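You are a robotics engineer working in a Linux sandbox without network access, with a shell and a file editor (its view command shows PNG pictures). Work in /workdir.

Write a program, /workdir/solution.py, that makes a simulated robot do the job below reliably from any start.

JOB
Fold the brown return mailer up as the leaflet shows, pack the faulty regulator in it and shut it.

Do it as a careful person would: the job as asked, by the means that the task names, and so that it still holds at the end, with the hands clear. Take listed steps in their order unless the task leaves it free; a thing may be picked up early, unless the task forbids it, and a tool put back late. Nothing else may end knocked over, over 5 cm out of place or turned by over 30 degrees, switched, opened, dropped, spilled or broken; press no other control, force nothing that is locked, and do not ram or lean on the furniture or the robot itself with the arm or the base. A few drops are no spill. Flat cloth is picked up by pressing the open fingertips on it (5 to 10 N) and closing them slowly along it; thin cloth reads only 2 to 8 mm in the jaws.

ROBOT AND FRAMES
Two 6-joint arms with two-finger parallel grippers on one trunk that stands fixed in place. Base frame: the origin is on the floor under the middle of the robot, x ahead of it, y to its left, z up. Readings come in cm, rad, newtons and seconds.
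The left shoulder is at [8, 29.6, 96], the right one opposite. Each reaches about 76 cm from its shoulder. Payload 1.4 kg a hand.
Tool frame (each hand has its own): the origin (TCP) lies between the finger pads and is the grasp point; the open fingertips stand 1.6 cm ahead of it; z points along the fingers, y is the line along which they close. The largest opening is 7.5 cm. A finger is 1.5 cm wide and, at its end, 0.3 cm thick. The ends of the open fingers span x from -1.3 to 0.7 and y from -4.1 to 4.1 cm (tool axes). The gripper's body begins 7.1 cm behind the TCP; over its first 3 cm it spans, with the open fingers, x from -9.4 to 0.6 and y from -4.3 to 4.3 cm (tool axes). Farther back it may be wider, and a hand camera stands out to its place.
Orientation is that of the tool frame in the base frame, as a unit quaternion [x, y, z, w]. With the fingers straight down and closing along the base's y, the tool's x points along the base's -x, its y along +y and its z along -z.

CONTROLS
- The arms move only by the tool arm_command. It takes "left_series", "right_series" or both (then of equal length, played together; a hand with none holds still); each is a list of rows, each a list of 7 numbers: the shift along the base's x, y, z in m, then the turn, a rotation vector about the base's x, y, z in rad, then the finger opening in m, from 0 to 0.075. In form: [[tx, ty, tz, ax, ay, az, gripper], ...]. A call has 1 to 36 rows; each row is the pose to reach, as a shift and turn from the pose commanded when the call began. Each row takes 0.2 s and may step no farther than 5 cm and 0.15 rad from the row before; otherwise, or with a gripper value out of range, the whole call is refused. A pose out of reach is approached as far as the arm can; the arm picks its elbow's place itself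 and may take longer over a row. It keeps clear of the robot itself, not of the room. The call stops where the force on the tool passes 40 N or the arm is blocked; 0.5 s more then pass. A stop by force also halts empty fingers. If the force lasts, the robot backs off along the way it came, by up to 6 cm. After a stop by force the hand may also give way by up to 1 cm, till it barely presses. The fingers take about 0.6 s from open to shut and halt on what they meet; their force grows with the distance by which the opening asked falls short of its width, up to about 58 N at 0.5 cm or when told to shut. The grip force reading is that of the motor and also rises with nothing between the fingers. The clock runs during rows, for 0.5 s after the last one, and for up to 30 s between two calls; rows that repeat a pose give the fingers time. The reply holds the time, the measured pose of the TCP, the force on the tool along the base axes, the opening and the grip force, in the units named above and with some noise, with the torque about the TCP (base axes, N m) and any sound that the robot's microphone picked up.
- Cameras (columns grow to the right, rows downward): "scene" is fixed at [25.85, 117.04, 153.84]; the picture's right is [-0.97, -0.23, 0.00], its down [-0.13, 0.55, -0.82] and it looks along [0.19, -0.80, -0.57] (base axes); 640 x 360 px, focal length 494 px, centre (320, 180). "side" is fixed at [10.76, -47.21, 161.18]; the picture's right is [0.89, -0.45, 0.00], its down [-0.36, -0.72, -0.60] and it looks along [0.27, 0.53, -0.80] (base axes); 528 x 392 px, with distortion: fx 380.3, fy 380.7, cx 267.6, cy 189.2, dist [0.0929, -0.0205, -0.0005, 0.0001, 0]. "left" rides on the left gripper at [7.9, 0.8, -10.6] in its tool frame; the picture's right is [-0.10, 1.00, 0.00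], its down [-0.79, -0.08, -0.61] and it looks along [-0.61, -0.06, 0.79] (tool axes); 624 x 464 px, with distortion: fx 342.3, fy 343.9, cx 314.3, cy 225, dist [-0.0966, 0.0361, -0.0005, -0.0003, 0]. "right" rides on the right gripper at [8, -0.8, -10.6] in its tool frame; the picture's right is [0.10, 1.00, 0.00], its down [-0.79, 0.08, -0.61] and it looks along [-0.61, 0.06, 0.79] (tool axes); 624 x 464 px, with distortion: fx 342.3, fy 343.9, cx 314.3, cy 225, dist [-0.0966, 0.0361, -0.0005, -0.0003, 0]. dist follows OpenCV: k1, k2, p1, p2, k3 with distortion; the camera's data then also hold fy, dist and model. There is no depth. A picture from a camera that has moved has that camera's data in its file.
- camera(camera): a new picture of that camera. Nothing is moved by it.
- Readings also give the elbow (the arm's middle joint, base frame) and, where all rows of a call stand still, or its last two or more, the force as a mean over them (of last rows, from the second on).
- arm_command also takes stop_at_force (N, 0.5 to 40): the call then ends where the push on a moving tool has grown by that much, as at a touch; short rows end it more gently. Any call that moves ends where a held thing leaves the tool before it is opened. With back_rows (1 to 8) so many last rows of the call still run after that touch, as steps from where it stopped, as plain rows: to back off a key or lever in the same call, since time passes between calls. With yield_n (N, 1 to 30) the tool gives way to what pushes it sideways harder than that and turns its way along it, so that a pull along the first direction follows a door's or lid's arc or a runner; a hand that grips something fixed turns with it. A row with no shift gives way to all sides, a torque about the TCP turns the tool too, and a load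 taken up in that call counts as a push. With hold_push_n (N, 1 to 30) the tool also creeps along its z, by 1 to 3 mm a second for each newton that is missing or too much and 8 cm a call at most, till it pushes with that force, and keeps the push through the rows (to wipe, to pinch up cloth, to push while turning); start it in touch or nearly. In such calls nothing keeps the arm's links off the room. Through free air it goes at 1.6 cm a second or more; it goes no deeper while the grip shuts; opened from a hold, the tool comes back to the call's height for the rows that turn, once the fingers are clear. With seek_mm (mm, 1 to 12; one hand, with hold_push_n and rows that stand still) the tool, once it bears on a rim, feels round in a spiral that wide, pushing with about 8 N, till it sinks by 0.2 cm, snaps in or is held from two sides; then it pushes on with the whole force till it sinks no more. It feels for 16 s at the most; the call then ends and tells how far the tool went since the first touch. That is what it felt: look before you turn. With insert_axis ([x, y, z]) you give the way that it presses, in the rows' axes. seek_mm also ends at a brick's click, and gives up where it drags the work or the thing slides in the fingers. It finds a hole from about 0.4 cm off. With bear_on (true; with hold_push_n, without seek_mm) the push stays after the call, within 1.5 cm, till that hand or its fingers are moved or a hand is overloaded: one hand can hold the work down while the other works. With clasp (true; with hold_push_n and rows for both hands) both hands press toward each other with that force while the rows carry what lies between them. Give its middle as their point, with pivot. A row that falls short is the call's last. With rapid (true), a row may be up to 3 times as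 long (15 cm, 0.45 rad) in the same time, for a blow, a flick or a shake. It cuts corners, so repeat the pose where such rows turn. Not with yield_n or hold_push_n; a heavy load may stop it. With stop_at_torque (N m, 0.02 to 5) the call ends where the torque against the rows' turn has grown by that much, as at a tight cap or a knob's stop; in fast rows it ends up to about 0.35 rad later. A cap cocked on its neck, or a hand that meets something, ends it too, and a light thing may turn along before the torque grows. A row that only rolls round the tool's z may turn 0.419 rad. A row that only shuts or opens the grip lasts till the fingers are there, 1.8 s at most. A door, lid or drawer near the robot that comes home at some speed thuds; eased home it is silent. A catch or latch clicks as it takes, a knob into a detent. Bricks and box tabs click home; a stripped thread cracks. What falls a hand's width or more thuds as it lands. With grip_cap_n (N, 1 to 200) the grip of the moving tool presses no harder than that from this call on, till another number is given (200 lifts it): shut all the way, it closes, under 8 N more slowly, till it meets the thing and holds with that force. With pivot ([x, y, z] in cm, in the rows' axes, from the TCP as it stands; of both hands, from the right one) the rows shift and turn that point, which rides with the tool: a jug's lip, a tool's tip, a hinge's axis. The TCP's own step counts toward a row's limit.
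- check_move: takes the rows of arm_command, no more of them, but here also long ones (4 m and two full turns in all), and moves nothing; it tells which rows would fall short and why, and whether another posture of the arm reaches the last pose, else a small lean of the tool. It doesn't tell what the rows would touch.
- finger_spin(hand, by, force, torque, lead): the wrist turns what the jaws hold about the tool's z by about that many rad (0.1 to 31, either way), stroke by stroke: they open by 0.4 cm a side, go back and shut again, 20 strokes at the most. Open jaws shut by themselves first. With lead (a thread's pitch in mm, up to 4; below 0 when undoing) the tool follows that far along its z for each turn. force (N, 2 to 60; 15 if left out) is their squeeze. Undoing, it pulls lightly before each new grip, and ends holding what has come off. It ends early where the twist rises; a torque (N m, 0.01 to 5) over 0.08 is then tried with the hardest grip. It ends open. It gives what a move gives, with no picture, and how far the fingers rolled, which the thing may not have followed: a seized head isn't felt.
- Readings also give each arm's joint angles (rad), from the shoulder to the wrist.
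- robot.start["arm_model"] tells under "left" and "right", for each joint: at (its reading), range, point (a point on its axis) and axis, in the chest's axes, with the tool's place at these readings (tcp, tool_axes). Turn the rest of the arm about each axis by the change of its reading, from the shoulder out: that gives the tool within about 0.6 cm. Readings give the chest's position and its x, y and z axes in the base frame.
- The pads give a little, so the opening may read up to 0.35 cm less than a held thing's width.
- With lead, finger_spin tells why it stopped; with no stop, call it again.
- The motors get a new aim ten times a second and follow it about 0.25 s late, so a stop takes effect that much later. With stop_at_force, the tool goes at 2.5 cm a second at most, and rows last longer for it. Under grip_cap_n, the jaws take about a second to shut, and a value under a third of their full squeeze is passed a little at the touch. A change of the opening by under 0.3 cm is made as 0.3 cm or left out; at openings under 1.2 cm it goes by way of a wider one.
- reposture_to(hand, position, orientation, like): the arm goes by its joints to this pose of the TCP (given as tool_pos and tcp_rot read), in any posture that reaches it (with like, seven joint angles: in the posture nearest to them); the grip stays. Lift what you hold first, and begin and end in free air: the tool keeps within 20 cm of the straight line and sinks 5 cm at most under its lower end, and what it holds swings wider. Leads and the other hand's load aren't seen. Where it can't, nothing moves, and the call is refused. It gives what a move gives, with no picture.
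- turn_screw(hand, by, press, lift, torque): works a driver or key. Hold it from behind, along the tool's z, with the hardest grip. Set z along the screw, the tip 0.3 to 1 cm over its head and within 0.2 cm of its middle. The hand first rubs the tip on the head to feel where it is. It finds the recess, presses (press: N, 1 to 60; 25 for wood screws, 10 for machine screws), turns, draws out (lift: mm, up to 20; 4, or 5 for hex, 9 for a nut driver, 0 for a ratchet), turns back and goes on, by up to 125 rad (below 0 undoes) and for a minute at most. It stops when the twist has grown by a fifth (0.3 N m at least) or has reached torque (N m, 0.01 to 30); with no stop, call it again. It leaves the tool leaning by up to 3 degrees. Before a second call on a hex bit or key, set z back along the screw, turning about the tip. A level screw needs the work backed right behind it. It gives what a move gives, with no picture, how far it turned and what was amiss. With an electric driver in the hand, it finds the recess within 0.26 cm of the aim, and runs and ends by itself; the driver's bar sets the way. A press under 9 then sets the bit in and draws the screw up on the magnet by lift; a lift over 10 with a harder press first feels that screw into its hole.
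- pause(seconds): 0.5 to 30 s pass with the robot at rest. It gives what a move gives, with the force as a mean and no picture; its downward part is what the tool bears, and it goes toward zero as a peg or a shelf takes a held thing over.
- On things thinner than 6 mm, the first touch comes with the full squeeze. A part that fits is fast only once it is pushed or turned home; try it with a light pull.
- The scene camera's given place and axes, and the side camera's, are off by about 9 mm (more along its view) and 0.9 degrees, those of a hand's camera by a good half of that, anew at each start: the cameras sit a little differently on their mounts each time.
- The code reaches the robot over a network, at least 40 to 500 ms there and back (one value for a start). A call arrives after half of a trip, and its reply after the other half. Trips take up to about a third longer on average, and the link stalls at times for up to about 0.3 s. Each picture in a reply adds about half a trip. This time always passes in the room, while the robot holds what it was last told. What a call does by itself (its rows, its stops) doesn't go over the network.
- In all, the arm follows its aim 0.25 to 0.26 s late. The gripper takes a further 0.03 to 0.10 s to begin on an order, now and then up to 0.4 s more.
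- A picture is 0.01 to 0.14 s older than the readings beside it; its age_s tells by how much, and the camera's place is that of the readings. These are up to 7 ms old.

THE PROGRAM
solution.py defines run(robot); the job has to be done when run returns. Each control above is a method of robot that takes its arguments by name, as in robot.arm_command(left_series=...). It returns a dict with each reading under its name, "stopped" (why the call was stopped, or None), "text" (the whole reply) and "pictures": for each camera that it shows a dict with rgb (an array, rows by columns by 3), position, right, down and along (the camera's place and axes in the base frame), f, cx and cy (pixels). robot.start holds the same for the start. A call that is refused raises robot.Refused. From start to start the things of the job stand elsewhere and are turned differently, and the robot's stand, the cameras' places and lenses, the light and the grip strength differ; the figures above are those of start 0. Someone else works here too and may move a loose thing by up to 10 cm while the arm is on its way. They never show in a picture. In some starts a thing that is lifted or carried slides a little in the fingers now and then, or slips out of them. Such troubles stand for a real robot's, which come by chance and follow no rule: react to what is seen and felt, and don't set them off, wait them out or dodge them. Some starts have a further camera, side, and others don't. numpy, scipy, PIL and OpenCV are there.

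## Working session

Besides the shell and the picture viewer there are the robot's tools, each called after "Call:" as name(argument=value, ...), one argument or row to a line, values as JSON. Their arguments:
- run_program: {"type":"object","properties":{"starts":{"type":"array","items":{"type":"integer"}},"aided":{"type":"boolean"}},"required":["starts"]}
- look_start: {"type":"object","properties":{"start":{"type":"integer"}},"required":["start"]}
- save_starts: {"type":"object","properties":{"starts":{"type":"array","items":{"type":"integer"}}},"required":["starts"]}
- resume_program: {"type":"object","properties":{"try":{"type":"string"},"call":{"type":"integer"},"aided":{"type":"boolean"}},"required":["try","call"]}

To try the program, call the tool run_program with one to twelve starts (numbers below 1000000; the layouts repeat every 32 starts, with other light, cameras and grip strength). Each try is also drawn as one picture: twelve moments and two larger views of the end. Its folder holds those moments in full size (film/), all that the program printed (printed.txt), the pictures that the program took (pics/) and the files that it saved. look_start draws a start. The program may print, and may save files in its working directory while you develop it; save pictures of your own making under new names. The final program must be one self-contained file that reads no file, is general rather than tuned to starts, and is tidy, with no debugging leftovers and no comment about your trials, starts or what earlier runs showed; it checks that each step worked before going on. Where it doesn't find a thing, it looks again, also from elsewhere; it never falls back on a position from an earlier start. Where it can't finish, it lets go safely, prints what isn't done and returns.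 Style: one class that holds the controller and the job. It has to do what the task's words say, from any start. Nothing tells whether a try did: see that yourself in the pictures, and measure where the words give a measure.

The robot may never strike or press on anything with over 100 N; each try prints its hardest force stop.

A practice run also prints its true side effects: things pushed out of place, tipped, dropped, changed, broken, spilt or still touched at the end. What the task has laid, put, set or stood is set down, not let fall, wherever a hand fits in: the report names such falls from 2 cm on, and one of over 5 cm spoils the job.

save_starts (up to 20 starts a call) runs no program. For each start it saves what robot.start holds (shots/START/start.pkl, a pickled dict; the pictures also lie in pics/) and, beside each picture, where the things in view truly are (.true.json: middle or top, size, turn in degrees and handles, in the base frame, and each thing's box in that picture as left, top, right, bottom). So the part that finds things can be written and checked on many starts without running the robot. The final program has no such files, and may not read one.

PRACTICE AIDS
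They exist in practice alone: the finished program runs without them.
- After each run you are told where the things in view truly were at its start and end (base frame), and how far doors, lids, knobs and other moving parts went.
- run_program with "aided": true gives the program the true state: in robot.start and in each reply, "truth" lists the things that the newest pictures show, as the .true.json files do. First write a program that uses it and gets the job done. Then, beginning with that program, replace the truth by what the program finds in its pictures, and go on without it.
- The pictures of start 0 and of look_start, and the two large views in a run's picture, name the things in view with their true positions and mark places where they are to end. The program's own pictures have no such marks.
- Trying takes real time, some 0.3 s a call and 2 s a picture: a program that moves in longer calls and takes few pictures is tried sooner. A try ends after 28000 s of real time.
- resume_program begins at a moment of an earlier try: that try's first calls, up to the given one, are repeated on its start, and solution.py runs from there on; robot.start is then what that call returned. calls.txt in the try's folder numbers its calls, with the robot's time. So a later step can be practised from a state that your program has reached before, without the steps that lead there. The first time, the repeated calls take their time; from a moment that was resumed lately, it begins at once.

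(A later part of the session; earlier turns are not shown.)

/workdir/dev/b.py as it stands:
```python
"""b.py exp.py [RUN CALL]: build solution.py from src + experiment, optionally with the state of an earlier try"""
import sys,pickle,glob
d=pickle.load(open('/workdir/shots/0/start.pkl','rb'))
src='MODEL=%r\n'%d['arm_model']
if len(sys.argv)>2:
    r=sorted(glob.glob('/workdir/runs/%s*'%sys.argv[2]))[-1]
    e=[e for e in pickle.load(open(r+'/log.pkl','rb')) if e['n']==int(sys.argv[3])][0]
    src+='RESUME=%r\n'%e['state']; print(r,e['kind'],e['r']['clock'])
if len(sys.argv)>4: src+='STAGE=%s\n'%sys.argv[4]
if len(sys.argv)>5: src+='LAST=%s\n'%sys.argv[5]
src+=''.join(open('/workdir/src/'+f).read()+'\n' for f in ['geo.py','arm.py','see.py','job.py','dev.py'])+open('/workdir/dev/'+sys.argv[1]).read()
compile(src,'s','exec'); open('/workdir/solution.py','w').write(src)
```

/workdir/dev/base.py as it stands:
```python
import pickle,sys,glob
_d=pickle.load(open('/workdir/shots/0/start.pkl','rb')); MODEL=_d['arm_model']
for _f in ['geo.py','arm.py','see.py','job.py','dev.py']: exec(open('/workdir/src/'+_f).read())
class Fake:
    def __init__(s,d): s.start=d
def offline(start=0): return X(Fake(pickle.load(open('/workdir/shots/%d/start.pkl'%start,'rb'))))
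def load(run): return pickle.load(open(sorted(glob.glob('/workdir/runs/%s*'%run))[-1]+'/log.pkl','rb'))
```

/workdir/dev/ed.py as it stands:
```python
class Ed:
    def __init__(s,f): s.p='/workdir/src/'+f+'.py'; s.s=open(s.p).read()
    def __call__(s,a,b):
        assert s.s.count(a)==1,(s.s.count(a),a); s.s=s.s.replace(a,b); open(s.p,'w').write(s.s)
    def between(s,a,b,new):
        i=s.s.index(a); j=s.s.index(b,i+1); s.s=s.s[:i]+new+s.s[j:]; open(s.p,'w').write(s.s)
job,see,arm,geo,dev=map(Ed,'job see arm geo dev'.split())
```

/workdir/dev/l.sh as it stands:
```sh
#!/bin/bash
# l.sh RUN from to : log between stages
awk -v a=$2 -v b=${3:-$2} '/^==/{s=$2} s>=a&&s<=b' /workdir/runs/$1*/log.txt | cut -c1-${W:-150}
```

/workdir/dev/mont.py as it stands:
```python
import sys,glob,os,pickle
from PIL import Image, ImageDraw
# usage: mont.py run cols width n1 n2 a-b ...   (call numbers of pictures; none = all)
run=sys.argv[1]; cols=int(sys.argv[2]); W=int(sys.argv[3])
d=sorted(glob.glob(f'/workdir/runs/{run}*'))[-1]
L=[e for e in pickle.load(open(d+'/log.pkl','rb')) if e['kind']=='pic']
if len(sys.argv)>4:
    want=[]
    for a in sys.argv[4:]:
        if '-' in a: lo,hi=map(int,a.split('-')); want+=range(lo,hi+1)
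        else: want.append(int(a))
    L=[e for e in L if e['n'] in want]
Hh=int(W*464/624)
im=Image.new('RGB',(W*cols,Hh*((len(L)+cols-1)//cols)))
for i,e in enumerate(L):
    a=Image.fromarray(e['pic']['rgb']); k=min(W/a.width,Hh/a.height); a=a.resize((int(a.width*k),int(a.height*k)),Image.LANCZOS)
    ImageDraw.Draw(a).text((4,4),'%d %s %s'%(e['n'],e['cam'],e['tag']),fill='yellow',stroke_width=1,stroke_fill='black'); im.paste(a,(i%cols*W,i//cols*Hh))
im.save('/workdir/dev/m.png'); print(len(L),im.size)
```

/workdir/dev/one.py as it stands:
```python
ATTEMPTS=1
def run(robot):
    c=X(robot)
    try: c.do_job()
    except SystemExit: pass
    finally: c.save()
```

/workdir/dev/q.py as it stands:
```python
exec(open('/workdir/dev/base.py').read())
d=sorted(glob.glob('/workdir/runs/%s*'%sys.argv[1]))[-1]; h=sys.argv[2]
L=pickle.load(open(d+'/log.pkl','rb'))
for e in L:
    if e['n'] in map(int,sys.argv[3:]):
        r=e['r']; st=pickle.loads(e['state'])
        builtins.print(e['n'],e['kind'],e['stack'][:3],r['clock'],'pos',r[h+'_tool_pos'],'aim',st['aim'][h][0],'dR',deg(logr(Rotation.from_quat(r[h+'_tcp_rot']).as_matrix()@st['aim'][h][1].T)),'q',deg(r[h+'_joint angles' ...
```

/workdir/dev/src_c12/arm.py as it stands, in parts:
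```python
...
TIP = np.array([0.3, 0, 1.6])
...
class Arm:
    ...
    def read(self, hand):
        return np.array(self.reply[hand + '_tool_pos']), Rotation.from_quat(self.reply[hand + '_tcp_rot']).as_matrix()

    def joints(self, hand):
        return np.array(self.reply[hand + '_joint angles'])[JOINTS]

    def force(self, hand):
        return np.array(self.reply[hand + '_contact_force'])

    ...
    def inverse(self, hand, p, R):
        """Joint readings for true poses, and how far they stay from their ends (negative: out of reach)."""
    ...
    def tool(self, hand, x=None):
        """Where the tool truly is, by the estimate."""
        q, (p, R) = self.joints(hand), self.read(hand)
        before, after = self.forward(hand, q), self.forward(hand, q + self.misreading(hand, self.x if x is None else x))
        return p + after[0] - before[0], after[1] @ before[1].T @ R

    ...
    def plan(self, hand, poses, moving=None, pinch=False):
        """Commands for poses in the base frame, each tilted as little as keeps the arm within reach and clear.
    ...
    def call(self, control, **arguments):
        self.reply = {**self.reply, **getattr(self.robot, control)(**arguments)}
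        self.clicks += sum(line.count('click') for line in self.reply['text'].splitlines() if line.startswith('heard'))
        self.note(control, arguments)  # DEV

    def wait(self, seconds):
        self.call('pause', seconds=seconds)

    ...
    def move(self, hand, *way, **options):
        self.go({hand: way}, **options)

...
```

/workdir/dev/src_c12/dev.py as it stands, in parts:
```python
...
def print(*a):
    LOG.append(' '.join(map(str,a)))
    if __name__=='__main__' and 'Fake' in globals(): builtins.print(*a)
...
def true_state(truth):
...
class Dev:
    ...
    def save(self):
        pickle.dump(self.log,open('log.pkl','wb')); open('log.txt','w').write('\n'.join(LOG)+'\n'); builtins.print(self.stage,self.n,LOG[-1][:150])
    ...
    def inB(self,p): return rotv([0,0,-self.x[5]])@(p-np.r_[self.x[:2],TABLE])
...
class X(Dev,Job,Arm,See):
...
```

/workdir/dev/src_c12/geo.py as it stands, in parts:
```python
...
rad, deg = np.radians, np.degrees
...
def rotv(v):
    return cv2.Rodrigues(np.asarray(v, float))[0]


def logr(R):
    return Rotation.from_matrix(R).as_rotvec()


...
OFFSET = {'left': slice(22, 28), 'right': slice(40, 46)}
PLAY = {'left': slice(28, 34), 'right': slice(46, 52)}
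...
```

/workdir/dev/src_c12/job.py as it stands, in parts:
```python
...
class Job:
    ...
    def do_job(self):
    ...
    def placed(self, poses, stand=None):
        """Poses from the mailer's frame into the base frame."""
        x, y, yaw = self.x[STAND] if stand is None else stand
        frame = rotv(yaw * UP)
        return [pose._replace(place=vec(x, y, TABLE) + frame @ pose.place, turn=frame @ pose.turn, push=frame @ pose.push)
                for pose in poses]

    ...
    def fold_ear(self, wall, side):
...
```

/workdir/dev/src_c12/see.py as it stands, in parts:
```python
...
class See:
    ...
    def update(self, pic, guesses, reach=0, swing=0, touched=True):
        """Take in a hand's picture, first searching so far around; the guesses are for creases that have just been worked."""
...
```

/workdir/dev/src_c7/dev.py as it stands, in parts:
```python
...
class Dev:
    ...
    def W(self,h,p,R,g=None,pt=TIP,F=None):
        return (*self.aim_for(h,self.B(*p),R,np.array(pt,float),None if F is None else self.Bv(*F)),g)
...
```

```bash
cd /workdir && cat > dev/t7.py <<'E'
exec(open('/workdir/dev/base.py').read())
L=load('088')
e=[e for e in L if e['n']==193][0]
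c=offline(0); c.__dict__.update(pickle.loads(e['state'])); c.reply={**c.reply,**e['r']}
class Stop(Exception): pass
def approach(hand,make,moving=None,pinch=False,**o):
    P=c.placed(make()); W=c.plan(hand,P,moving,pinch)
    builtins.print('now',deg(c.joints(hand)).round())
    for pose,(p,R,g) in zip(P,W):
        q,m=c.inverse(hand,p,R)
        builtins.print(c.inB(pose.place).round(1),deg(q+c.x[OFFSET[hand]]).round(),round(float(m),2),round(deg(np.linalg.norm(logr(R@pose.turn.T)))))
    rows=c.rows(hand,W[1:-4],1.5,.13)
    builtins.print(len(rows))
    raise Stop
c.approach=approach; c.hold_front=lambda h:None
try: c.fold_ear('back','R')
except Stop: pass
builtins.print(deg(c.x[OFFSET['right']]),deg(c.x[PLAY['right']]))
E
python3 dev/t7.py; python3 dev/q.py 088 right 193 194 195 197; python3 dev/q.py 089 right 193 194 196 198 200 202 204 206 208 210; cat runs/089*/log.txt
```

```text
now [15. 73. 46. 37. 37. 20.]
[15.3  9.7  4.4] [15. 76. 41. 41. 38. 19.] 0.2 4
[12.1 10.1  2. ] [19. 80. 37. 37. 38. 24.] 0.14 3
[12.7  6.4  2.1] [19. 67. 64. 23. 38. 24.] 0.62 3
[12.7  5.5  2.2] [19. 62. 75. 14. 39. 29.] 0.64 4
[12.6  4.7  2.3] [19. 58. 84.  5. 41. 34.] 0.67 4
[12.3  4.   2.3] [20. 55. 90. -2. 42. 39.] 0.7 4
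[11.8  3.4  2.4] [21. 53. 96. -9. 45. 44.] 0.73 4
[11.2  2.8  2.4] [ 22.  51. 101. -15.  47.  48.] 0.78 5
[10.6  2.4  2.4] [ 23.  50. 105. -21.  50.  53.] 0.82 5
[9.8 2.2 2.4] [ 25.  49. 108. -26.  53.  57.] 0.88 5
[9.  2.1 2.4] [ 26.  48. 110. -29.  55.  60.] 0.92 6
[8.2 2.2 2.4] [ 27.  49. 108. -29.  56.  61.] 0.93 6
[7.5 2.4 2.4] [ 28.  49. 109. -32.  59.  63.] 0.88 6
[6.9 2.8 2.4] [ 30.  48. 112. -36.  64.  65.] 0.8 6
[6.4 3.1 2.4] [ 32.  48. 113. -40.  69.  67.] 0.73 7
[6.  3.5 2.3] [ 32.  48. 113. -41.  71.  68.] 0.71 7
[7.6 2.4 2.4] [ 28.  49. 109. -31.  58.  63.] 0.89 6
[9.3 2.1 2.4] [ 26.  48. 110. -29.  55.  60.] 0.91 6
[10.6  2.4  2.4] [ 23.  50. 105. -21.  50.  53.] 0.82 5
[15.   0.4  5.9] [ 18.  40. 113. -15.  47.  47.] 0.77 5
21
[-2.43  1.68 -1.41  5.91  0.47 -2.84] [ 0.02 -0.2  -0.07  0.32 -0.67  0.4 ]
193 pic ['picture', 'look', 'approach'] 478.6 pos [54.75, -2.12, 80.45] aim [54.44 -1.99 80.62] dR [ 0.   -0.61 -0.51] q [15. 73.  0. 46. 37. 37. 20.] F [-11.1, -1.7, 1.0] M [-0.01, -0.04, 0.01] 0.042
194 move ['go', 'move', 'fold_ear'] 484.6 pos [46.04, 6.54, 80.24] aim [46.12  6.52 80.24] dR [-0.18  0.09  0.48] q [ 32.  48.   0. 113. -41.  71.  68.] F [-3.0, -2.9, 2.2] M [0.0, 0.01, 0.05] False
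195 move ['wait', 'fold_ear', '<lambda>'] 493.4 pos [46.05, 6.56, 80.24] aim [46.12  6.52 80.24] dR [-0.18  0.09  0.48] q [ 32.  48.   0. 113. -41.  71.  68.] F [-1.7, -0.5, 2.7] M [-0.04, 0.03, 0.08] False
197 move ['go', 'move', 'fold_ear'] 496.4 pos [45.06, -3.27, 82.35] aim [44.83 -3.26 82.48] dR [-0.05  0.04 -0.2 ] q [ 17.  40.   0. 112. -15.  47.  47.] F [4.4, 2.2, -3.1] M [0.04, 0.02, -0.02] False
193 pic ['picture', 'look', 'approach'] 478.6 pos [54.74, -2.15, 80.49] aim [54.44 -1.99 80.62] dR [-0.02 -0.36 -0.25] q [15. 74.  0. 45. 38. 37. 20.] F [-11.2, -1.7, 1.0] M [-0.01, -0.04, 0.01] 0.022
194 move ['go', 'move', 'split'] 481.0 pos [54.36, 1.23, 77.89] aim [54.37  1.14 78.11] dR [ 0.09 -0.31  0.15] q [19. 80.  0. 39. 36. 38. 24.] F [-10.4, -1.8, 1.3] M [0.07, -0.04, 0.02] False
196 pic ['split', '<lambda>', 'fold_ear'] 482.4 pos [54.41, 1.23, 78.01] aim [54.37  1.14 78.11] dR [ 0.25 -0.41  0.1 ] q [19. 80.  0. 38. 36. 38. 24.] F [-9.2, -2.8, 2.3] M [0.05, -0.08, 0.04] 0.036
198 move ['wait', 'split', '<lambda>'] 485.2 pos [53.47, 0.96, 77.66] aim [53.62  0.91 78.13] dR [-0.14  0.62  0.23] q [19. 77.  0. 45. 34. 38. 24.] F [10.8, 2.0, -3.1] M [0.02, 0.01, 0.03] False
200 move ['go', 'move', 'split'] 486.8 pos [52.88, 0.82, 77.86] aim [52.88  0.68 78.16] dR [-0.11  0.22  0.14] q [19. 74.  0. 50. 31. 38. 24.] F [12.0, 2.6, -3.8] M [0.03, 0.03, 0.04] False
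202 pic ['split', '<lambda>', 'fold_ear'] 488.2 pos [52.82, 0.81, 77.77] aim [52.88  0.68 78.16] dR [-0.17  0.22  0.13] q [19. 74.  0. 50. 31. 38. 24.] F [8.5, 0.9, -2.7] M [0.03, 0.05, 0.04] 0.016
204 move ['wait', 'split', '<lambda>'] 491.1 pos [52.24, 0.6, 77.88] aim [52.13  0.45 78.18] dR [-0.05  0.03  0.15] q [19. 72.  0. 55. 28. 38. 24.] F [8.6, 2.6, -2.9] M [0.07, 0.04, 0.02] False
206 move ['go', 'move', 'split'] 492.6 pos [51.4, 0.21, 78.02] aim [51.38  0.22 78.2 ] dR [-0.24  0.04  0.01] q [19. 69.  0. 60. 26. 38. 24.] F [10.1, 1.8, -3.4] M [0.0, 0.06, 0.0] False
208 pic ['split', '<lambda>', 'fold_ear'] 494.0 pos [51.39, 0.2, 78.01] aim [51.38  0.22 78.2 ] dR [-0.24  0.04  0.01] q [19. 69.  0. 60. 26. 38. 24.] F [7.0, 1.7, -2.7] M [0.0, 0.06, 0.04] 0.036
210 move ['wait', 'split', '<lambda>'] 497.0 pos [50.51, 0.03, 78.1] aim [50.63 -0.   78.23] dR [-0.27 -0.1  -0.08] q [19. 67.  0. 65. 23. 38. 24.] F [1.8, 0.9, -1.6] M [0.01, 0.03, -0.01] False
== 9 folding the crease "backearR" 190
#193 r (42.6 10.6 -83) err(-0.1 -1.4 -1.7)  |  584/17 88%165 s6 
#196 0 dt 2.4 back 85 backearR -26 tip [12.   9.7  1.8] [12.   9.7  1.9] q [19. 80. 38. 36. 38. 24.] F [ 2. -9.  2.] [0.05, -0.08, 0.04] [32.49, -21.11, 100.71]
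#199 1 dt 1.4 back 85 backearR -25 tip [12.1  8.8  1.7] [12.1  8.7  1.6] q [19. 77. 45. 34. 38. 24.] F [-1. 11. -3.] [0.02, 0.01, 0.03] [32.32, -21.09, 101.91]
#202 2 dt 1.6 back 85 backearR -20 tip [12.1  8.2  1.8] [12.1  8.1  1.7] q [19. 74. 50. 31. 38. 24.] F [ 0.  9. -3.] [0.03, 0.05, 0.04] [32.0, -21.21, 103.19]
#205 3 dt 1.5 back 86 backearR -14 tip [12.2  7.6  1.8] [12.3  7.5  1.8] q [19. 72. 55. 28. 38. 24.] F [-2.  9. -3.] [0.07, 0.04, 0.02] [31.7, -21.29, 104.19]
#208 4 dt 1.5 back 87 backearR -6 tip [12.5  6.7  2. ] [12.5  6.7  2. ] q [19. 69. 60. 26. 38. 24.] F [-1.  7. -3.] [0.0, 0.06, 0.04] [31.32, -21.51, 105.39]
#211 5 dt 1.6 back 87 backearR 3 tip [12.5  5.8  2.1] [12.5  5.8  2.1] q [19. 67. 65. 23. 38. 24.] F [-1.  2. -2.] [0.01, 0.03, -0.01] [30.9, -21.61, 106.41]
#214 6 dt 1.7 back 87 backearR 12 tip [12.6  5.   2.1] [12.6  5.   2.1] q [19. 62. 75. 14. 39. 29.] F [ 1.  6. -4.] [0.1, 0.04, 0.02] [30.11, -21.89, 108.18]
#217 7 dt 1.5 back 87 backearR 22 tip [12.5  4.3  2.2] [12.5  4.2  2.2] q [19. 58. 84.  5. 41. 33.] F [-0.  5. -3.] [0.04, -0.02, 0.03] [29.11, -21.99, 109.82]
#220 8 dt 1.4 back 87 backearR 32 tip [12.2  3.6  2.2] [12.2  3.6  2.2] q [20. 56. 90. -2. 43. 38.] F [-0.  6. -3.] [0.05, 0.01, 0.05] [28.4, -21.98, 110.89]
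```

```bash
cd /workdir && bash dev/l.sh 086_start31 6 9 | cut -c1-200; python3 dev/mont.py 088 3 520 193 196 199
```

```text
== 6 folding the crease "back" 134
#137 l (43.2 14.8 2) err(-0.2 -1.1 -1.8)  |  224/0 94%72 s1 
#140 r (43.2 14.5 2) err(-0.2 -1.4 -1.8)  |  804/5 97%184 s2 
#145 peek l  back 154 lid -12 tuck 13 backearL -57 backearR -57 F [-0.44  4.02  9.6 ] w 0.0
#151 l (43.5 14.6 2) err(0.1 -1.4 -2.1) back 93 lid -0 backearL -32 backearR -32 | back=91 lid=2 tuck=12 backearL=-30 backearR=-33 417/3 96%315 s4 f0.
== 7 folding the crease "front" 151
#154 l (43.6 14.7 2) err(0.2 -1.3 -2.0)  |  492/5 94%228 s2 
   pinch 0.21
   plan right front tilt 4 margin 0.55 gap -1.3 19 27
#158 r (43.2 14.6 2) err(-0.2 -1.3 -2.4)  |  586/4 97%210 s4 
   plan right front tilt 4 margin 0.53 gap -1.4 19 27
#161 peek r tilt 11 back 79 lid -12 tuck 20 F [-2.79 -3.32  4.3 ] w 6.48
   pinch 0.56
#168 peek r  front 97 back 86 lid 0 tuck 17 backearL -26 backearR -26 F [ 0.49 -0.31  6.3 ] w 0.22
#171 r (43.3 15.1 2) err(-0.6 -1.1 -2.4) front 56 | front=55 608/6 87%151 s21 
== 8 folding the crease "frontearR" 171
#175 l (43.6 15.1 2) err(-0.3 -1.1 -2.5)  |  766/2 85%159 s16 
   pinch 0.22
#181 r (42.5 10.8 -83) err(-0.3 -1.2 -2.1) front 90 |  725/6 85%215 s8 f0.35
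#184 r (42.6 10.6 -83) err(-0.2 -1.4 -1.4)  |  480/9 93%305 s7 
#187 peek r  frontearR 154 F [-0.04  2.83  0.1 ] w 0.0
#190 r (42.4 10.8 -83) err(-0.3 -1.2 -1.9) frontearR 92 | frontearR=90 923/15 88%376 s3 
== 9 folding the crease "backearR" 190
#193 r (42.6 10.6 -83) err(-0.1 -1.4 -1.7)  |  592/17 87%171 s5 
#196 peek r  back 78 F [ 0.29 -0.14  1.7 ] w 0.0
#199 r (42.3 11.1 -81) err(-0.0 -1.6 -2.2)  | back=78 backearR=-25 1059/14 89%251 s18 
   not yet folding the crease "backearR" [-25]
#202 r (42.4 11.3 -81) err(0.1 -1.3 -2.0)  |  596/22 89%181 s5 
#205 peek r  backearL -23 backearR -23 F [ 0.79 -2.66  2.1 ] w 0.0
#208 r (42.1 11.6 -81) err(-0.1 -1.5 -2.1)  | back=77 backearR=-23 1137/12 87%254 s8 
   not yet folding the crease "backearR" [-23]
#211 r (42.3 11.7 -81) err(0.1 -1.4 -2.1)  |  606/21 91%198 s4 
#214 peek r   F [ 1.04 -1.69  0.7 ] w 0.0
#217 r (41.9 11.9 -80) err(-0.1 -1.4 -2.4)  | back=77 backearR=-23 1167/20 88%244 s8 
   not yet folding the crease "backearR" [-23]
#220 r (42.2 12.0 -80) err(0.2 -1.3 -1.8)  |  607/19 90%185 s4 
#223 peek r  back 75 F [ 0.9  -1.88  2.4 ] w 0.0
#226 r (41.8 12.3 -80) err(-0.1 -1.4 -2.3)  | back=77 backearR=-21 1148/12 89%255 s6 
   not yet folding the crease "backearR" [-21]
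Not done: folding the crease "backearR", and all that comes after it.
#230 l (42.6 12.4 -82) err(-0.6 -1.6 -2.1) front 56 back 78 | front=57 1284/56 80%204 s11 
3 (1560, 386)
```

View /workdir/dev/m.png

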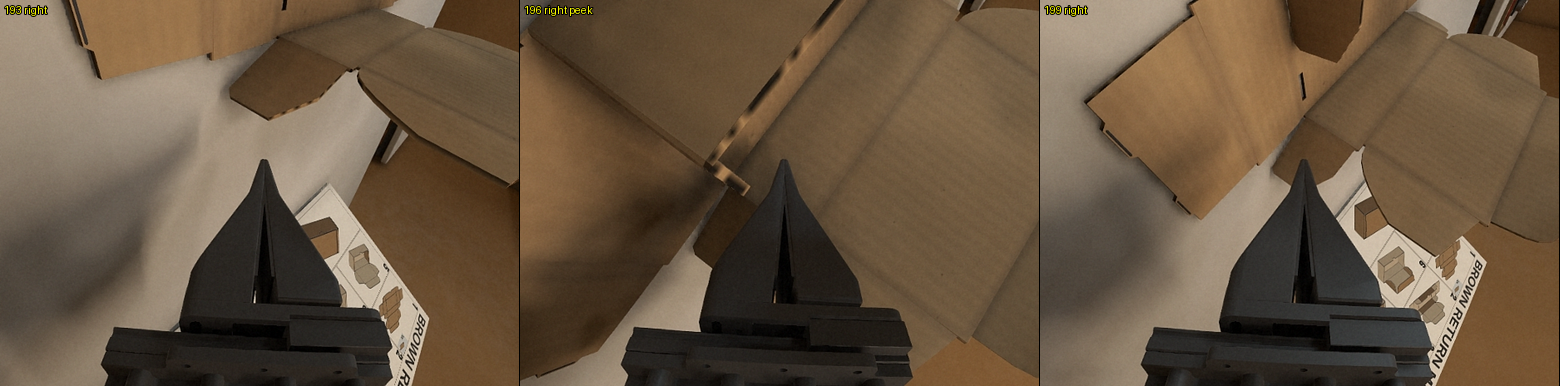

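```bash
cd /workdir && cat > dev/x.py <<'E'
ATTEMPTS=1
def run(robot):
    c=X(robot); move=c.move
    def split(hand,*way,**o):
        import sys
        if len(way)<8 or sys._getframe(2).f_code.co_name!='fold_ear': return move(hand,*way,**o)
        for a,b in CUTS:
            t=c.reply['clock']; move(hand,*way[a:b],**o); t=c.reply['clock']-t
            c.call('camera',camera=hand); pose,ang=true_state(c.truth); p,R=c.tool(hand)
            print('#%d'%c.n,b,'dt %.1f'%t,' '.join('%s %.0f'%(k,ang[k]) for k in ('back','lid','backearR','wingR') if k in ang),'tilt',None if pose is None else pose[4],'tip',c.inB(p+R@TIP).round(1),'F',(rotv([0,0,-c.x[5]])@c.force(hand)).round(0),c.reply[hand+'_width'])
        raise SystemExit
    X.move=lambda s,*a,**o: split(*a,**o)
    try: c.do_job()
    except SystemExit: pass
    finally: c.save()
CUTS=[(0,2),(2,4),(4,8)]
E
python3 dev/b.py x.py 086_start31 190 9 11
```

```text
/workdir/runs/086_start31 pic 473.5
```

Call:
resume_program(
  try="086_start31",
  call=190,
  aided=true,
)

```text
start 31: the program ran to its end; ended at 487 s after 9 calls; force stops 0; side effects: rp mailer front is still touched; rp mailer right back ear is still touched; picture: runs/090_start31/film.png
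truly, at the start (base frame, cm): brown return mailer middle [46.9, 12.7, 74.1], turned -75.0 degrees; faulty regulator middle [40.1, -25.2, 76.0], turned 173.0 degrees; brown return mailer inside top [47.3, 12.8, 74.3], turned -75.0 degrees; brown return mailer left front ear middle [36.0, 21.6, 74.1], turned to -0.0 degrees (shut 90.0, open 0.0); brown return mailer front wall middle [39.0, 10.5, 74.1], turned to 0.0 degrees (shut 90.0, open 0.0); brown return mailer left outer wall middle [43.7, 24.3, 74.1], turned to -0.0 degrees (shut 90.0, open 0.0); brown return mailer left wall top middle [42.9, 27.2, 74.1], turned to 0.0 degrees (shut 90.0, open 0.0); brown return mailer left inner wall middle [42.2, 30.0, 74.1], turned to 0.0 degrees (shut 90.0, open 0.0); brown return mailer right front ear middle [42.1, -0.5, 74.1], turned to -0.0 degrees (shut 90.0, open 0.0); regulator tray middle [40.5, -25.3, 74.7], turned 173.0 degrees; brown return mailer left back ear middle [51.8, 26.0, 74.1], turned to 0.0 degrees (shut 90.0, open 0.0); brown return mailer right inner wall middle [51.7, -4.5, 74.1], turned to 0.0 degrees (shut 90.0, open 0.0); brown return mailer back wall middle [55.0, 14.9, 74.1], turned to -0.0 degrees (shut 90.0, open 0.0); brown return mailer right wall top middle [50.9, -1.7, 74.1], turned to 0.0 degrees (shut 90.0, open 0.0); brown return mailer right outer wall middle [50.1, 1.2, 74.1], turned to -0.0 degrees (shut 90.0, open 0.0); brown return mailer left lid wing middle [60.2, 26.9, 74.1], turned to 0.0 degrees (shut 90.0, open 0.0)
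truly, at the end (base frame, cm): brown return mailer middle [42.7, 12.0, 74.1], turned -81.0 degrees; faulty regulator middle [40.1, -25.2, 76.0], turned 173.0 degrees; brown return mailer inside top [43.1, 12.1, 74.3], turned -81.0 degrees; brown return mailer right back ear middle [47.5, 3.0, 76.8], turned to 73.7 degrees (shut 90.0, open 0.0); brown return mailer right outer wall middle [44.5, 0.2, 74.2], turned to 0.8 degrees (shut 90.0, open 0.0); brown return mailer front wall middle [37.1, 11.2, 76.8], turned to 89.8 degrees (shut 90.0, open 0.0); brown return mailer right wall top middle [45.0, -2.8, 74.2], turned to -0.0 degrees (shut 90.0, open 0.0); brown return mailer right front ear middle [40.9, 2.7, 76.7], turned to 91.6 degrees (shut 90.0, open 0.0); brown return mailer left front ear middle [35.4, 22.5, 76.7], turned to 0.0 degrees (shut 90.0, open 0.0); brown return mailer right inner wall middle [45.4, -5.7, 74.3], turned to -0.0 degrees (shut 90.0, open 0.0); brown return mailer right lid wing middle [50.3, 3.0, 85.1], turned to 0.3 degrees (shut 90.0, open 0.0); brown return mailer left outer wall middle [40.9, 23.9, 74.2], turned to 0.4 degrees (shut 90.0, open 0.0); brown return mailer back wall middle [48.4, 12.9, 76.8], turned to 87.1 degrees (shut 90.0, open 0.0); brown return mailer left wall top middle [40.4, 26.8, 74.2], turned to 0.3 degrees (shut 90.0, open 0.0); brown return mailer left back ear middle [47.8, 24.2, 76.6], turned to -26.0 degrees (shut 90.0, open 0.0); brown return mailer lid middle [48.8, 13.0, 84.9], turned to 0.3 degrees (shut 90.0, open 0.0)
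truly, parts that move: brown return mailer left front ear turns from 90 (shut) to 0 (open) degrees: -0 at the start, -0 to -0 on the way, 0 at the end; brown return mailer front wall turns from 90 (shut) to 0 (open) degrees: 0 at the start, 0 to 89.8 on the way, 89.8 at the end; brown return mailer left outer wall turns from 90 (shut) to 0 (open) degrees: -0 at the start, -0 to 0.4 on the way, 0.4 at the end; brown return mailer left wall top turns from 90 (shut) to 0 (open) degrees: 0 at the start, 0 to 0.3 on the way, 0.3 at the end; brown return mailer left inner wall turns from 90 (shut) to 0 (open) degrees: 0 at the start, 0 to 0 on the way, 0 at the end; brown return mailer right front ear turns from 90 (shut) to 0 (open) degrees: -0 at the start, -0 to 91.6 on the way, 91.6 at the end; brown return mailer left back ear turns from 90 (shut) to 0 (open) degrees: 0 at the start, -26 to 0 on the way, -26 at the end; brown return mailer right inner wall turns from 90 (shut) to 0 (open) degrees: 0 at the start, 0 to 0 on the way, -0 at the end
9 199 #199 8 dt 2.1 back 87 lid 0 backearR 74 wingR 0 tilt 0.0 tip [10.3  2.2  2.2] F [-0.  6. -4.] 0.0
```

```bash
cd /workdir && cat runs/090*/log.txt; python3 dev/mont.py 090 3 520 195 197 199
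```

```text
== 9 folding the crease "backearR" 190
#193 r (42.6 10.8 -83) err(-0.1 -1.2 -1.6)  |  595/19 86%166 s7 
#195 2 dt 3.5 back 85 lid 0 backearR -25 wingR 0 tilt 0.0 tip [12.5  5.7  1.8] F [-2.  9. -4.] 0.0
#197 4 dt 1.7 back 87 lid 0 backearR 22 wingR 0 tilt 0.0 tip [12.3  4.5  2.2] F [-1.  6. -3.] 0.0
#199 8 dt 2.1 back 87 lid 0 backearR 74 wingR 0 tilt 0.0 tip [10.3  2.2  2.2] F [-0.  6. -4.] 0.0
3 (1560, 386)
```

```bash
cd /workdir && sed -i 's/^CUTS=.*/CUTS=[(0,5),(5,8)]/; s/t=c.reply\[.clock.\]-t$/t=c.reply["clock"]-t; c.wait(.6)/' dev/x.py && python3 dev/b.py x.py 086_start31 190 9 11
```

```text
/workdir/runs/086_start31 pic 473.5
```

Call:
resume_program(
  try="086_start31",
  call=190,
  aided=true,
)

```text
start 31: the program ran to its end; ended at 488 s after 9 calls; force stops 0; side effects: rp mailer front is still touched; picture: runs/091_start31/film.png
truly, at the start (base frame, cm): brown return mailer middle [46.9, 12.7, 74.1], turned -75.0 degrees; faulty regulator middle [40.1, -25.2, 76.0], turned 173.0 degrees; brown return mailer inside top [47.3, 12.8, 74.3], turned -75.0 degrees; brown return mailer left front ear middle [36.0, 21.6, 74.1], turned to -0.0 degrees (shut 90.0, open 0.0); brown return mailer front wall middle [39.0, 10.5, 74.1], turned to 0.0 degrees (shut 90.0, open 0.0); brown return mailer left outer wall middle [43.7, 24.3, 74.1], turned to -0.0 degrees (shut 90.0, open 0.0); brown return mailer left wall top middle [42.9, 27.2, 74.1], turned to 0.0 degrees (shut 90.0, open 0.0); brown return mailer left inner wall middle [42.2, 30.0, 74.1], turned to 0.0 degrees (shut 90.0, open 0.0); brown return mailer right front ear middle [42.1, -0.5, 74.1], turned to -0.0 degrees (shut 90.0, open 0.0); regulator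 tray middle [40.5, -25.3, 74.7], turned 173.0 degrees; brown return mailer left back ear middle [51.8, 26.0, 74.1], turned to 0.0 degrees (shut 90.0, open 0.0); brown return mailer right inner wall middle [51.7, -4.5, 74.1], turned to 0.0 degrees (shut 90.0, open 0.0); brown return mailer back wall middle [55.0, 14.9, 74.1], turned to -0.0 degrees (shut 90.0, open 0.0); brown return mailer right wall top middle [50.9, -1.7, 74.1], turned to 0.0 degrees (shut 90.0, open 0.0); brown return mailer right outer wall middle [50.1, 1.2, 74.1], turned to -0.0 degrees (shut 90.0, open 0.0); brown return mailer left lid wing middle [60.2, 26.9, 74.1], turned to 0.0 degrees (shut 90.0, open 0.0)
truly, at the end (base frame, cm): brown return mailer middle [42.7, 12.0, 74.1], turned -81.0 degrees; faulty regulator middle [40.1, -25.2, 76.0], turned 173.0 degrees; brown return mailer inside top [43.1, 12.1, 74.3], turned -81.0 degrees; brown return mailer right outer wall middle [44.5, 0.2, 74.2], turned to 0.8 degrees (shut 90.0, open 0.0); brown return mailer front wall middle [37.1, 11.2, 76.8], turned to 89.8 degrees (shut 90.0, open 0.0); brown return mailer right back ear middle [51.4, 2.1, 76.5], turned to -27.8 degrees (shut 90.0, open 0.0); brown return mailer right wall top middle [45.0, -2.8, 74.2], turned to -0.0 degrees (shut 90.0, open 0.0); brown return mailer right front ear middle [40.9, 2.7, 76.7], turned to 91.6 degrees (shut 90.0, open 0.0); brown return mailer left front ear middle [35.4, 22.5, 76.7], turned to 0.0 degrees (shut 90.0, open 0.0); brown return mailer right inner wall middle [45.4, -5.7, 74.3], turned to -0.0 degrees (shut 90.0, open 0.0); brown return mailer right lid wing middle [51.0, 3.1, 85.0], turned to 0.3 degrees (shut 90.0, open 0.0); brown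 return mailer left outer wall middle [40.9, 23.9, 74.2], turned to 0.4 degrees (shut 90.0, open 0.0); brown return mailer back wall middle [48.6, 12.9, 76.8], turned to 83.4 degrees (shut 90.0, open 0.0); brown return mailer left wall top middle [40.4, 26.8, 74.2], turned to 0.2 degrees (shut 90.0, open 0.0); brown return mailer left back ear middle [47.9, 24.2, 76.5], turned to -26.0 degrees (shut 90.0, open 0.0); brown return mailer lid middle [49.5, 13.1, 84.9], turned to 0.3 degrees (shut 90.0, open 0.0)
truly, parts that move: brown return mailer left front ear turns from 90 (shut) to 0 (open) degrees: -0 at the start, -0 to -0 on the way, 0 at the end; brown return mailer front wall turns from 90 (shut) to 0 (open) degrees: 0 at the start, 0 to 89.8 on the way, 89.8 at the end; brown return mailer left outer wall turns from 90 (shut) to 0 (open) degrees: -0 at the start, -0 to 0.4 on the way, 0.4 at the end; brown return mailer left wall top turns from 90 (shut) to 0 (open) degrees: 0 at the start, 0 to 0.3 on the way, 0.2 at the end; brown return mailer left inner wall turns from 90 (shut) to 0 (open) degrees: 0 at the start, 0 to 0 on the way, 0 at the end; brown return mailer right front ear turns from 90 (shut) to 0 (open) degrees: -0 at the start, -0 to 91.6 on the way, 91.6 at the end; brown return mailer left back ear turns from 90 (shut) to 0 (open) degrees: 0 at the start, -26 to 0 on the way, -26 at the end; brown return mailer right inner wall turns from 90 (shut) to 0 (open) degrees: 0 at the start, 0 to 0 on the way, -0 at the end
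9 199 #199 8 dt 1.9 back 83 lid 0 backearR -28 wingR 0 tilt 0.0 tip [10.3  2.   2.4] F [ 0.  1. -2.] 0.0
```

```bash
cd /workdir && cat runs/091*/log.txt; python3 dev/mont.py 091 3 520 193 196 199
```

```text
== 9 folding the crease "backearR" 190
#193 r (42.6 10.6 -83) err(-0.1 -1.4 -1.7)  |  584/17 88%165 s6 
#196 5 dt 4.1 back 83 lid 0 backearR -28 wingR 0 tilt 0.0 tip [11.9  3.7  2.8] F [ 0.  3. -0.] 0.0
#199 8 dt 1.9 back 83 lid 0 backearR -28 wingR 0 tilt 0.0 tip [10.3  2.   2.4] F [ 0.  1. -2.] 0.0
3 (1560, 386)
```

```bash
cd /workdir && python3 - <<'E'
s=open('dev/x.py').read()
s=s.replace("for a,b in CUTS:","way=list(way); way=[way[0]]*1+[way[1]]*7+way[2:]\n        for a,b in CUTS:").replace("CUTS=[(0,5),(5,8)]","CUTS=[(0,8),(8,10)]")
open('dev/x.py','w').write(s)
E
python3 dev/b.py x.py 086_start31 190 9 11
```

```text
/workdir/runs/086_start31 pic 473.5
```

Call:
resume_program(
  try="086_start31",
  call=190,
  aided=true,
)

```text
start 31: the program ran to its end; ended at 488 s after 9 calls; force stops 0; side effects: rp mailer front is still touched; rp mailer right back ear is still touched; picture: runs/092_start31/film.png
truly, at the start (base frame, cm): brown return mailer middle [46.9, 12.7, 74.1], turned -75.0 degrees; faulty regulator middle [40.1, -25.2, 76.0], turned 173.0 degrees; brown return mailer inside top [47.3, 12.8, 74.3], turned -75.0 degrees; brown return mailer left front ear middle [36.0, 21.6, 74.1], turned to -0.0 degrees (shut 90.0, open 0.0); brown return mailer front wall middle [39.0, 10.5, 74.1], turned to 0.0 degrees (shut 90.0, open 0.0); brown return mailer left outer wall middle [43.7, 24.3, 74.1], turned to -0.0 degrees (shut 90.0, open 0.0); brown return mailer left wall top middle [42.9, 27.2, 74.1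], turned to 0.0 degrees (shut 90.0, open 0.0); brown return mailer left inner wall middle [42.2, 30.0, 74.1], turned to 0.0 degrees (shut 90.0, open 0.0); brown return mailer right front ear middle [42.1, -0.5, 74.1], turned to -0.0 degrees (shut 90.0, open 0.0); regulator tray middle [40.5, -25.3, 74.7], turned 173.0 degrees; brown return mailer left back ear middle [51.8, 26.0, 74.1], turned to 0.0 degrees (shut 90.0, open 0.0); brown return mailer right inner wall middle [51.7, -4.5, 74.1], turned to 0.0 degrees (shut 90.0, open 0.0); brown return mailer back wall middle [55.0, 14.9, 74.1], turned to -0.0 degrees (shut 90.0, open 0.0); brown return mailer right wall top middle [50.9, -1.7, 74.1], turned to 0.0 degrees (shut 90.0, open 0.0); brown return mailer right outer wall middle [50.1, 1.2, 74.1], turned to -0.0 degrees (shut 90.0, open 0.0); brown return mailer left lid wing middle [60.2, 26.9, 74.1], turned to 0.0 degrees (shut 90.0, open 0.0)
truly, at the end (base frame, cm): brown return mailer middle [42.7, 12.0, 74.1], turned -81.0 degrees; faulty regulator middle [40.1, -25.2, 76.0], turned 173.0 degrees; brown return mailer inside top [43.1, 12.1, 74.3], turned -81.0 degrees; brown return mailer right back ear middle [49.3, 1.6, 76.7], turned to 22.8 degrees (shut 90.0, open 0.0); brown return mailer front wall middle [37.1, 11.2, 76.8], turned to 89.7 degrees (shut 90.0, open 0.0); brown return mailer right wall top middle [45.0, -2.8, 74.2], turned to -0.0 degrees (shut 90.0, open 0.0); brown return mailer right outer wall middle [44.5, 0.2, 74.2], turned to 0.8 degrees (shut 90.0, open 0.0); brown return mailer right inner wall middle [45.4, -5.7, 74.3], turned to -0.0 degrees (shut 90.0, open 0.0); brown return mailer left front ear middle [35.4, 22.5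, 76.7], turned to 0.0 degrees (shut 90.0, open 0.0); brown return mailer right lid wing middle [50.6, 3.0, 85.0], turned to 0.3 degrees (shut 90.0, open 0.0); brown return mailer right front ear middle [40.9, 2.7, 76.7], turned to 91.6 degrees (shut 90.0, open 0.0); brown return mailer left outer wall middle [40.9, 23.9, 74.2], turned to 0.4 degrees (shut 90.0, open 0.0); brown return mailer back wall middle [48.5, 12.9, 76.8], turned to 85.7 degrees (shut 90.0, open 0.0); brown return mailer left wall top middle [40.4, 26.8, 74.2], turned to 0.2 degrees (shut 90.0, open 0.0); brown return mailer left back ear middle [47.8, 24.2, 76.6], turned to -26.0 degrees (shut 90.0, open 0.0); brown return mailer lid middle [49.1, 13.0, 84.9], turned to 0.3 degrees (shut 90.0, open 0.0)
truly, parts that move: brown return mailer left front ear turns from 90 (shut) to 0 (open) degrees: -0 at the start, -0 to -0 on the way, 0 at the end; brown return mailer front wall turns from 90 (shut) to 0 (open) degrees: 0 at the start, 0 to 89.7 on the way, 89.7 at the end; brown return mailer left outer wall turns from 90 (shut) to 0 (open) degrees: -0 at the start, -0 to 0.4 on the way, 0.4 at the end; brown return mailer left wall top turns from 90 (shut) to 0 (open) degrees: 0 at the start, 0 to 0.3 on the way, 0.2 at the end; brown return mailer left inner wall turns from 90 (shut) to 0 (open) degrees: 0 at the start, 0 to 0 on the way, 0 at the end; brown return mailer right front ear turns from 90 (shut) to 0 (open) degrees: -0 at the start, -0 to 91.6 on the way, 91.6 at the end; brown return mailer left back ear turns from 90 (shut) to 0 (open) degrees: 0 at the start, -26 to 0 on the way, -26 at the end; brown return mailer right inner wall turns from 90 (shut) to 0 (open) degrees: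 0 at the start, 0 to 0 on the way, -0 at the end
9 199 #199 10 dt 1.6 back 86 lid 0 backearR 23 wingR 0 tilt 0.0 tip [12.3  4.4  2.1] F [ 0.  6. -3.] 0.0
```

```bash
cd /workdir && cat runs/092*/log.txt; cat runs/092*/calls.txt | tail -9; python3 dev/mont.py 092 3 520 193 196 199
```

```text
== 9 folding the crease "backearR" 190
#193 r (42.6 10.8 -83) err(-0.1 -1.2 -1.6)  |  582/22 87%168 s7 
#196 8 dt 4.7 back 85 lid 0 backearR 2 wingR 0 tilt 0.0 tip [12.4  5.9  2. ] F [-0.  9. -3.] 0.0
#199 10 dt 1.6 back 86 lid 0 backearR 23 wingR 0 tilt 0.0 tip [12.3  4.4  2.1] F [ 0.  6. -3.] 0.0
191 477.2 s arm_command
192 478.6 s pause
193 478.9 s camera
194 483.3 s arm_command
195 484.8 s pause
196 485.1 s camera
197 486.4 s arm_command
198 487.8 s pause
199 488.1 s camera
3 (1560, 386)
```

```bash
cd /workdir && python3 - <<'E'
exec(open('/workdir/dev/ed.py').read())
arm('''        """The way in short steps, resting at its corners, which the trailing arm would cut."""''','''        """The way in short steps, shorter where the elbow has to hurry, resting at the corners, which the trailing arm would cut."""''')
arm('''            count = int(max(1, np.ceil(np.linalg.norm(p1 - p0) / step), np.ceil(np.linalg.norm(swing) / turn)))
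''','''            crook = abs(self.inverse(hand, p1, R1)[0][2] - self.inverse(hand, p0, R0)[0][2])
            count = int(np.ceil(max(1, np.linalg.norm(p1 - p0) / step, 20 * crook / step, np.linalg.norm(swing) / turn)))
''')
E
python3 dev/b.py one.py 086_start31 190 9 11
```

```text
/workdir/runs/086_start31 pic 473.5
```

Call:
resume_program(
  try="086_start31",
  call=190,
  aided=true,
)

```text
start 31: the program ran to its end; ended at 580 s after 39 calls; force stops 0; side effects: rp mailer front is still touched; picture: runs/093_start31/film.png
truly, at the start (base frame, cm): brown return mailer middle [46.9, 12.7, 74.1], turned -75.0 degrees; faulty regulator middle [40.1, -25.2, 76.0], turned 173.0 degrees; brown return mailer inside top [47.3, 12.8, 74.3], turned -75.0 degrees; brown return mailer left front ear middle [36.0, 21.6, 74.1], turned to -0.0 degrees (shut 90.0, open 0.0); brown return mailer front wall middle [39.0, 10.5, 74.1], turned to 0.0 degrees (shut 90.0, open 0.0); brown return mailer left outer wall middle [43.7, 24.3, 74.1], turned to -0.0 degrees (shut 90.0, open 0.0); brown return mailer left wall top middle [42.9, 27.2, 74.1], turned to 0.0 degrees (shut 90.0, open 0.0); brown return mailer left inner wall middle [42.2, 30.0, 74.1], turned to 0.0 degrees (shut 90.0, open 0.0); brown return mailer right front ear middle [42.1, -0.5, 74.1], turned to -0.0 degrees (shut 90.0, open 0.0); regulator tray middle [40.5, -25.3, 74.7], turned 173.0 degrees; brown return mailer left back ear middle [51.8, 26.0, 74.1], turned to 0.0 degrees (shut 90.0, open 0.0); brown return mailer right inner wall middle [51.7, -4.5, 74.1], turned to 0.0 degrees (shut 90.0, open 0.0); brown return mailer back wall middle [55.0, 14.9, 74.1],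 turned to -0.0 degrees (shut 90.0, open 0.0); brown return mailer right wall top middle [50.9, -1.7, 74.1], turned to 0.0 degrees (shut 90.0, open 0.0); brown return mailer right outer wall middle [50.1, 1.2, 74.1], turned to -0.0 degrees (shut 90.0, open 0.0); brown return mailer left lid wing middle [60.2, 26.9, 74.1], turned to 0.0 degrees (shut 90.0, open 0.0)
truly, at the end (base frame, cm): brown return mailer middle [44.0, 12.5, 74.1], turned -84.0 degrees; faulty regulator middle [40.1, -25.2, 76.0], turned 173.0 degrees; brown return mailer inside top [44.4, 12.5, 74.3], turned -84.0 degrees; brown return mailer front wall middle [38.4, 11.8, 76.8], turned to 89.3 degrees (shut 90.0, open 0.0); brown return mailer right front ear middle [41.9, 3.2, 76.7], turned to 91.5 degrees (shut 90.0, open 0.0); brown return mailer left inner wall middle [42.1, 30.3, 74.2], turned to -0.0 degrees (shut 90.0, open 0.0); brown return mailer left wall top middle [42.4, 27.4, 74.2], turned to 0.2 degrees (shut 90.0, open 0.0); brown return mailer left outer wall middle [42.7, 24.4, 74.2], turned to 0.2 degrees (shut 90.0, open 0.0); brown return mailer left back ear middle [46.9, 22.0, 77.2], turned to 85.6 degrees (shut 90.0, open 0.0); brown return mailer left front ear middle [39.9, 20.6, 76.7], turned to 99.6 degrees (shut 90.0, open 0.0); brown return mailer right outer wall middle [45.4, 0.5, 74.2], turned to 0.5 degrees (shut 90.0, open 0.0); brown return mailer right back ear middle [48.9, 4.0, 77.2], turned to 90.9 degrees (shut 90.0, open 0.0); brown return mailer left lid wing middle [51.2, 23.4, 84.7], turned to 0.2 degrees (shut 90.0, open 0.0); brown return mailer back wall middle [50.3, 13.2, 76.7], turned to 75.5 degrees (shut 90.0, open 0.0); brown return mailer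 right inner wall middle [46.0, -5.3, 74.2], turned to -0.0 degrees (shut 90.0, open 0.0); brown return mailer lid middle [52.3, 13.4, 84.6], turned to 0.1 degrees (shut 90.0, open 0.0)
truly, parts that move: brown return mailer left front ear turns from 90 (shut) to 0 (open) degrees: -0 at the start, -0 to 166.9 on the way, 99.6 at the end; brown return mailer front wall turns from 90 (shut) to 0 (open) degrees: 0 at the start, 0 to 89.7 on the way, 89.3 at the end; brown return mailer left outer wall turns from 90 (shut) to 0 (open) degrees: -0 at the start, -0 to 0.4 on the way, 0.2 at the end; brown return mailer left wall top turns from 90 (shut) to 0 (open) degrees: 0 at the start, 0 to 0.3 on the way, 0.2 at the end; brown return mailer left inner wall turns from 90 (shut) to 0 (open) degrees: 0 at the start, 0 to 0 on the way, -0 at the end; brown return mailer right front ear turns from 90 (shut) to 0 (open) degrees: -0 at the start, -0 to 91.6 on the way, 91.5 at the end; brown return mailer left back ear turns from 90 (shut) to 0 (open) degrees: 0 at the start, -26 to 145.1 on the way, 85.6 at the end; brown return mailer right inner wall turns from 90 (shut) to 0 (open) degrees: 0 at the start, 0 to 0 on the way, -0 at the end
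11 229 #229 l (43.9 11.1 -86) err(-0.1 -1.4 -2.0) backearL 86 | back=77 backearL=86 1161/20 93%278 s1
```

```bash
cd /workdir && cat runs/093*/log.txt
```

```text
== 9 folding the crease "backearR" 190
#193 r (42.6 10.5 -83) err(-0.1 -1.5 -1.7)  |  627/22 89%169 s5 
#196 peek r  back 77 backearR 153 F [ 1.41 -1.68  0.1 ] w 0.0
#199 r (42.4 10.5 -83) err(-0.3 -1.5 -1.8) backearR 91 | back=78 backearR=93 1077/11 93%257 s5 
== 10 folding the crease "frontearL" 199
#202 l (43.3 10.9 -86) err(-0.7 -1.4 -2.0) front 56 | front=59 1253/40 82%180 s13 
#206 r (43.3 10.9 -86) err(-0.7 -1.4 -2.4)  |  690/17 92%176 s7 
   pinch 0.22
#211 l (43.5 11.1 -86) err(-0.5 -1.4 -1.9) front 89 |  806/6 86%235 s6 f0.40
#214 l (43.8 11.0 -86) err(-0.2 -1.5 -2.0)  |  490/8 89%302 s5 
#217 peek l  frontearL 167 F [-1.24  3.5  -2.6 ] w 0.0
#220 l (43.9 11.0 -85) err(-0.1 -1.5 -1.7) frontearL 100 | frontearL=98 1026/12 93%366 s6 
== 11 folding the crease "backearL" 220
#223 l (43.8 11.2 -86) err(-0.2 -1.3 -1.9)  |  606/16 89%183 s3 
#226 peek l  backearL 144 F [-0.33 -0.38  1.5 ] w 0.0
#229 l (43.9 11.1 -86) err(-0.1 -1.4 -2.0) backearL 86 | back=77 backearL=86 1161/20 93%278 s1 
```

```bash
cd /workdir && python3 - <<'E'
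exec(open('/workdir/dev/ed.py').read())
job('''        self.move(hand, *way[:-4], step=1.5)
        self.wait(8)''','''        self.move(hand, *way[:-4], step=1.5 / (1 + self.attempt))
        self.wait(8)''')
E
cat dev/full.py; python3 dev/b.py full.py
```

```text
def run(robot):
    c=X(robot)
    try: c.do_job()
    except SystemExit: pass
    finally: c.save()
```

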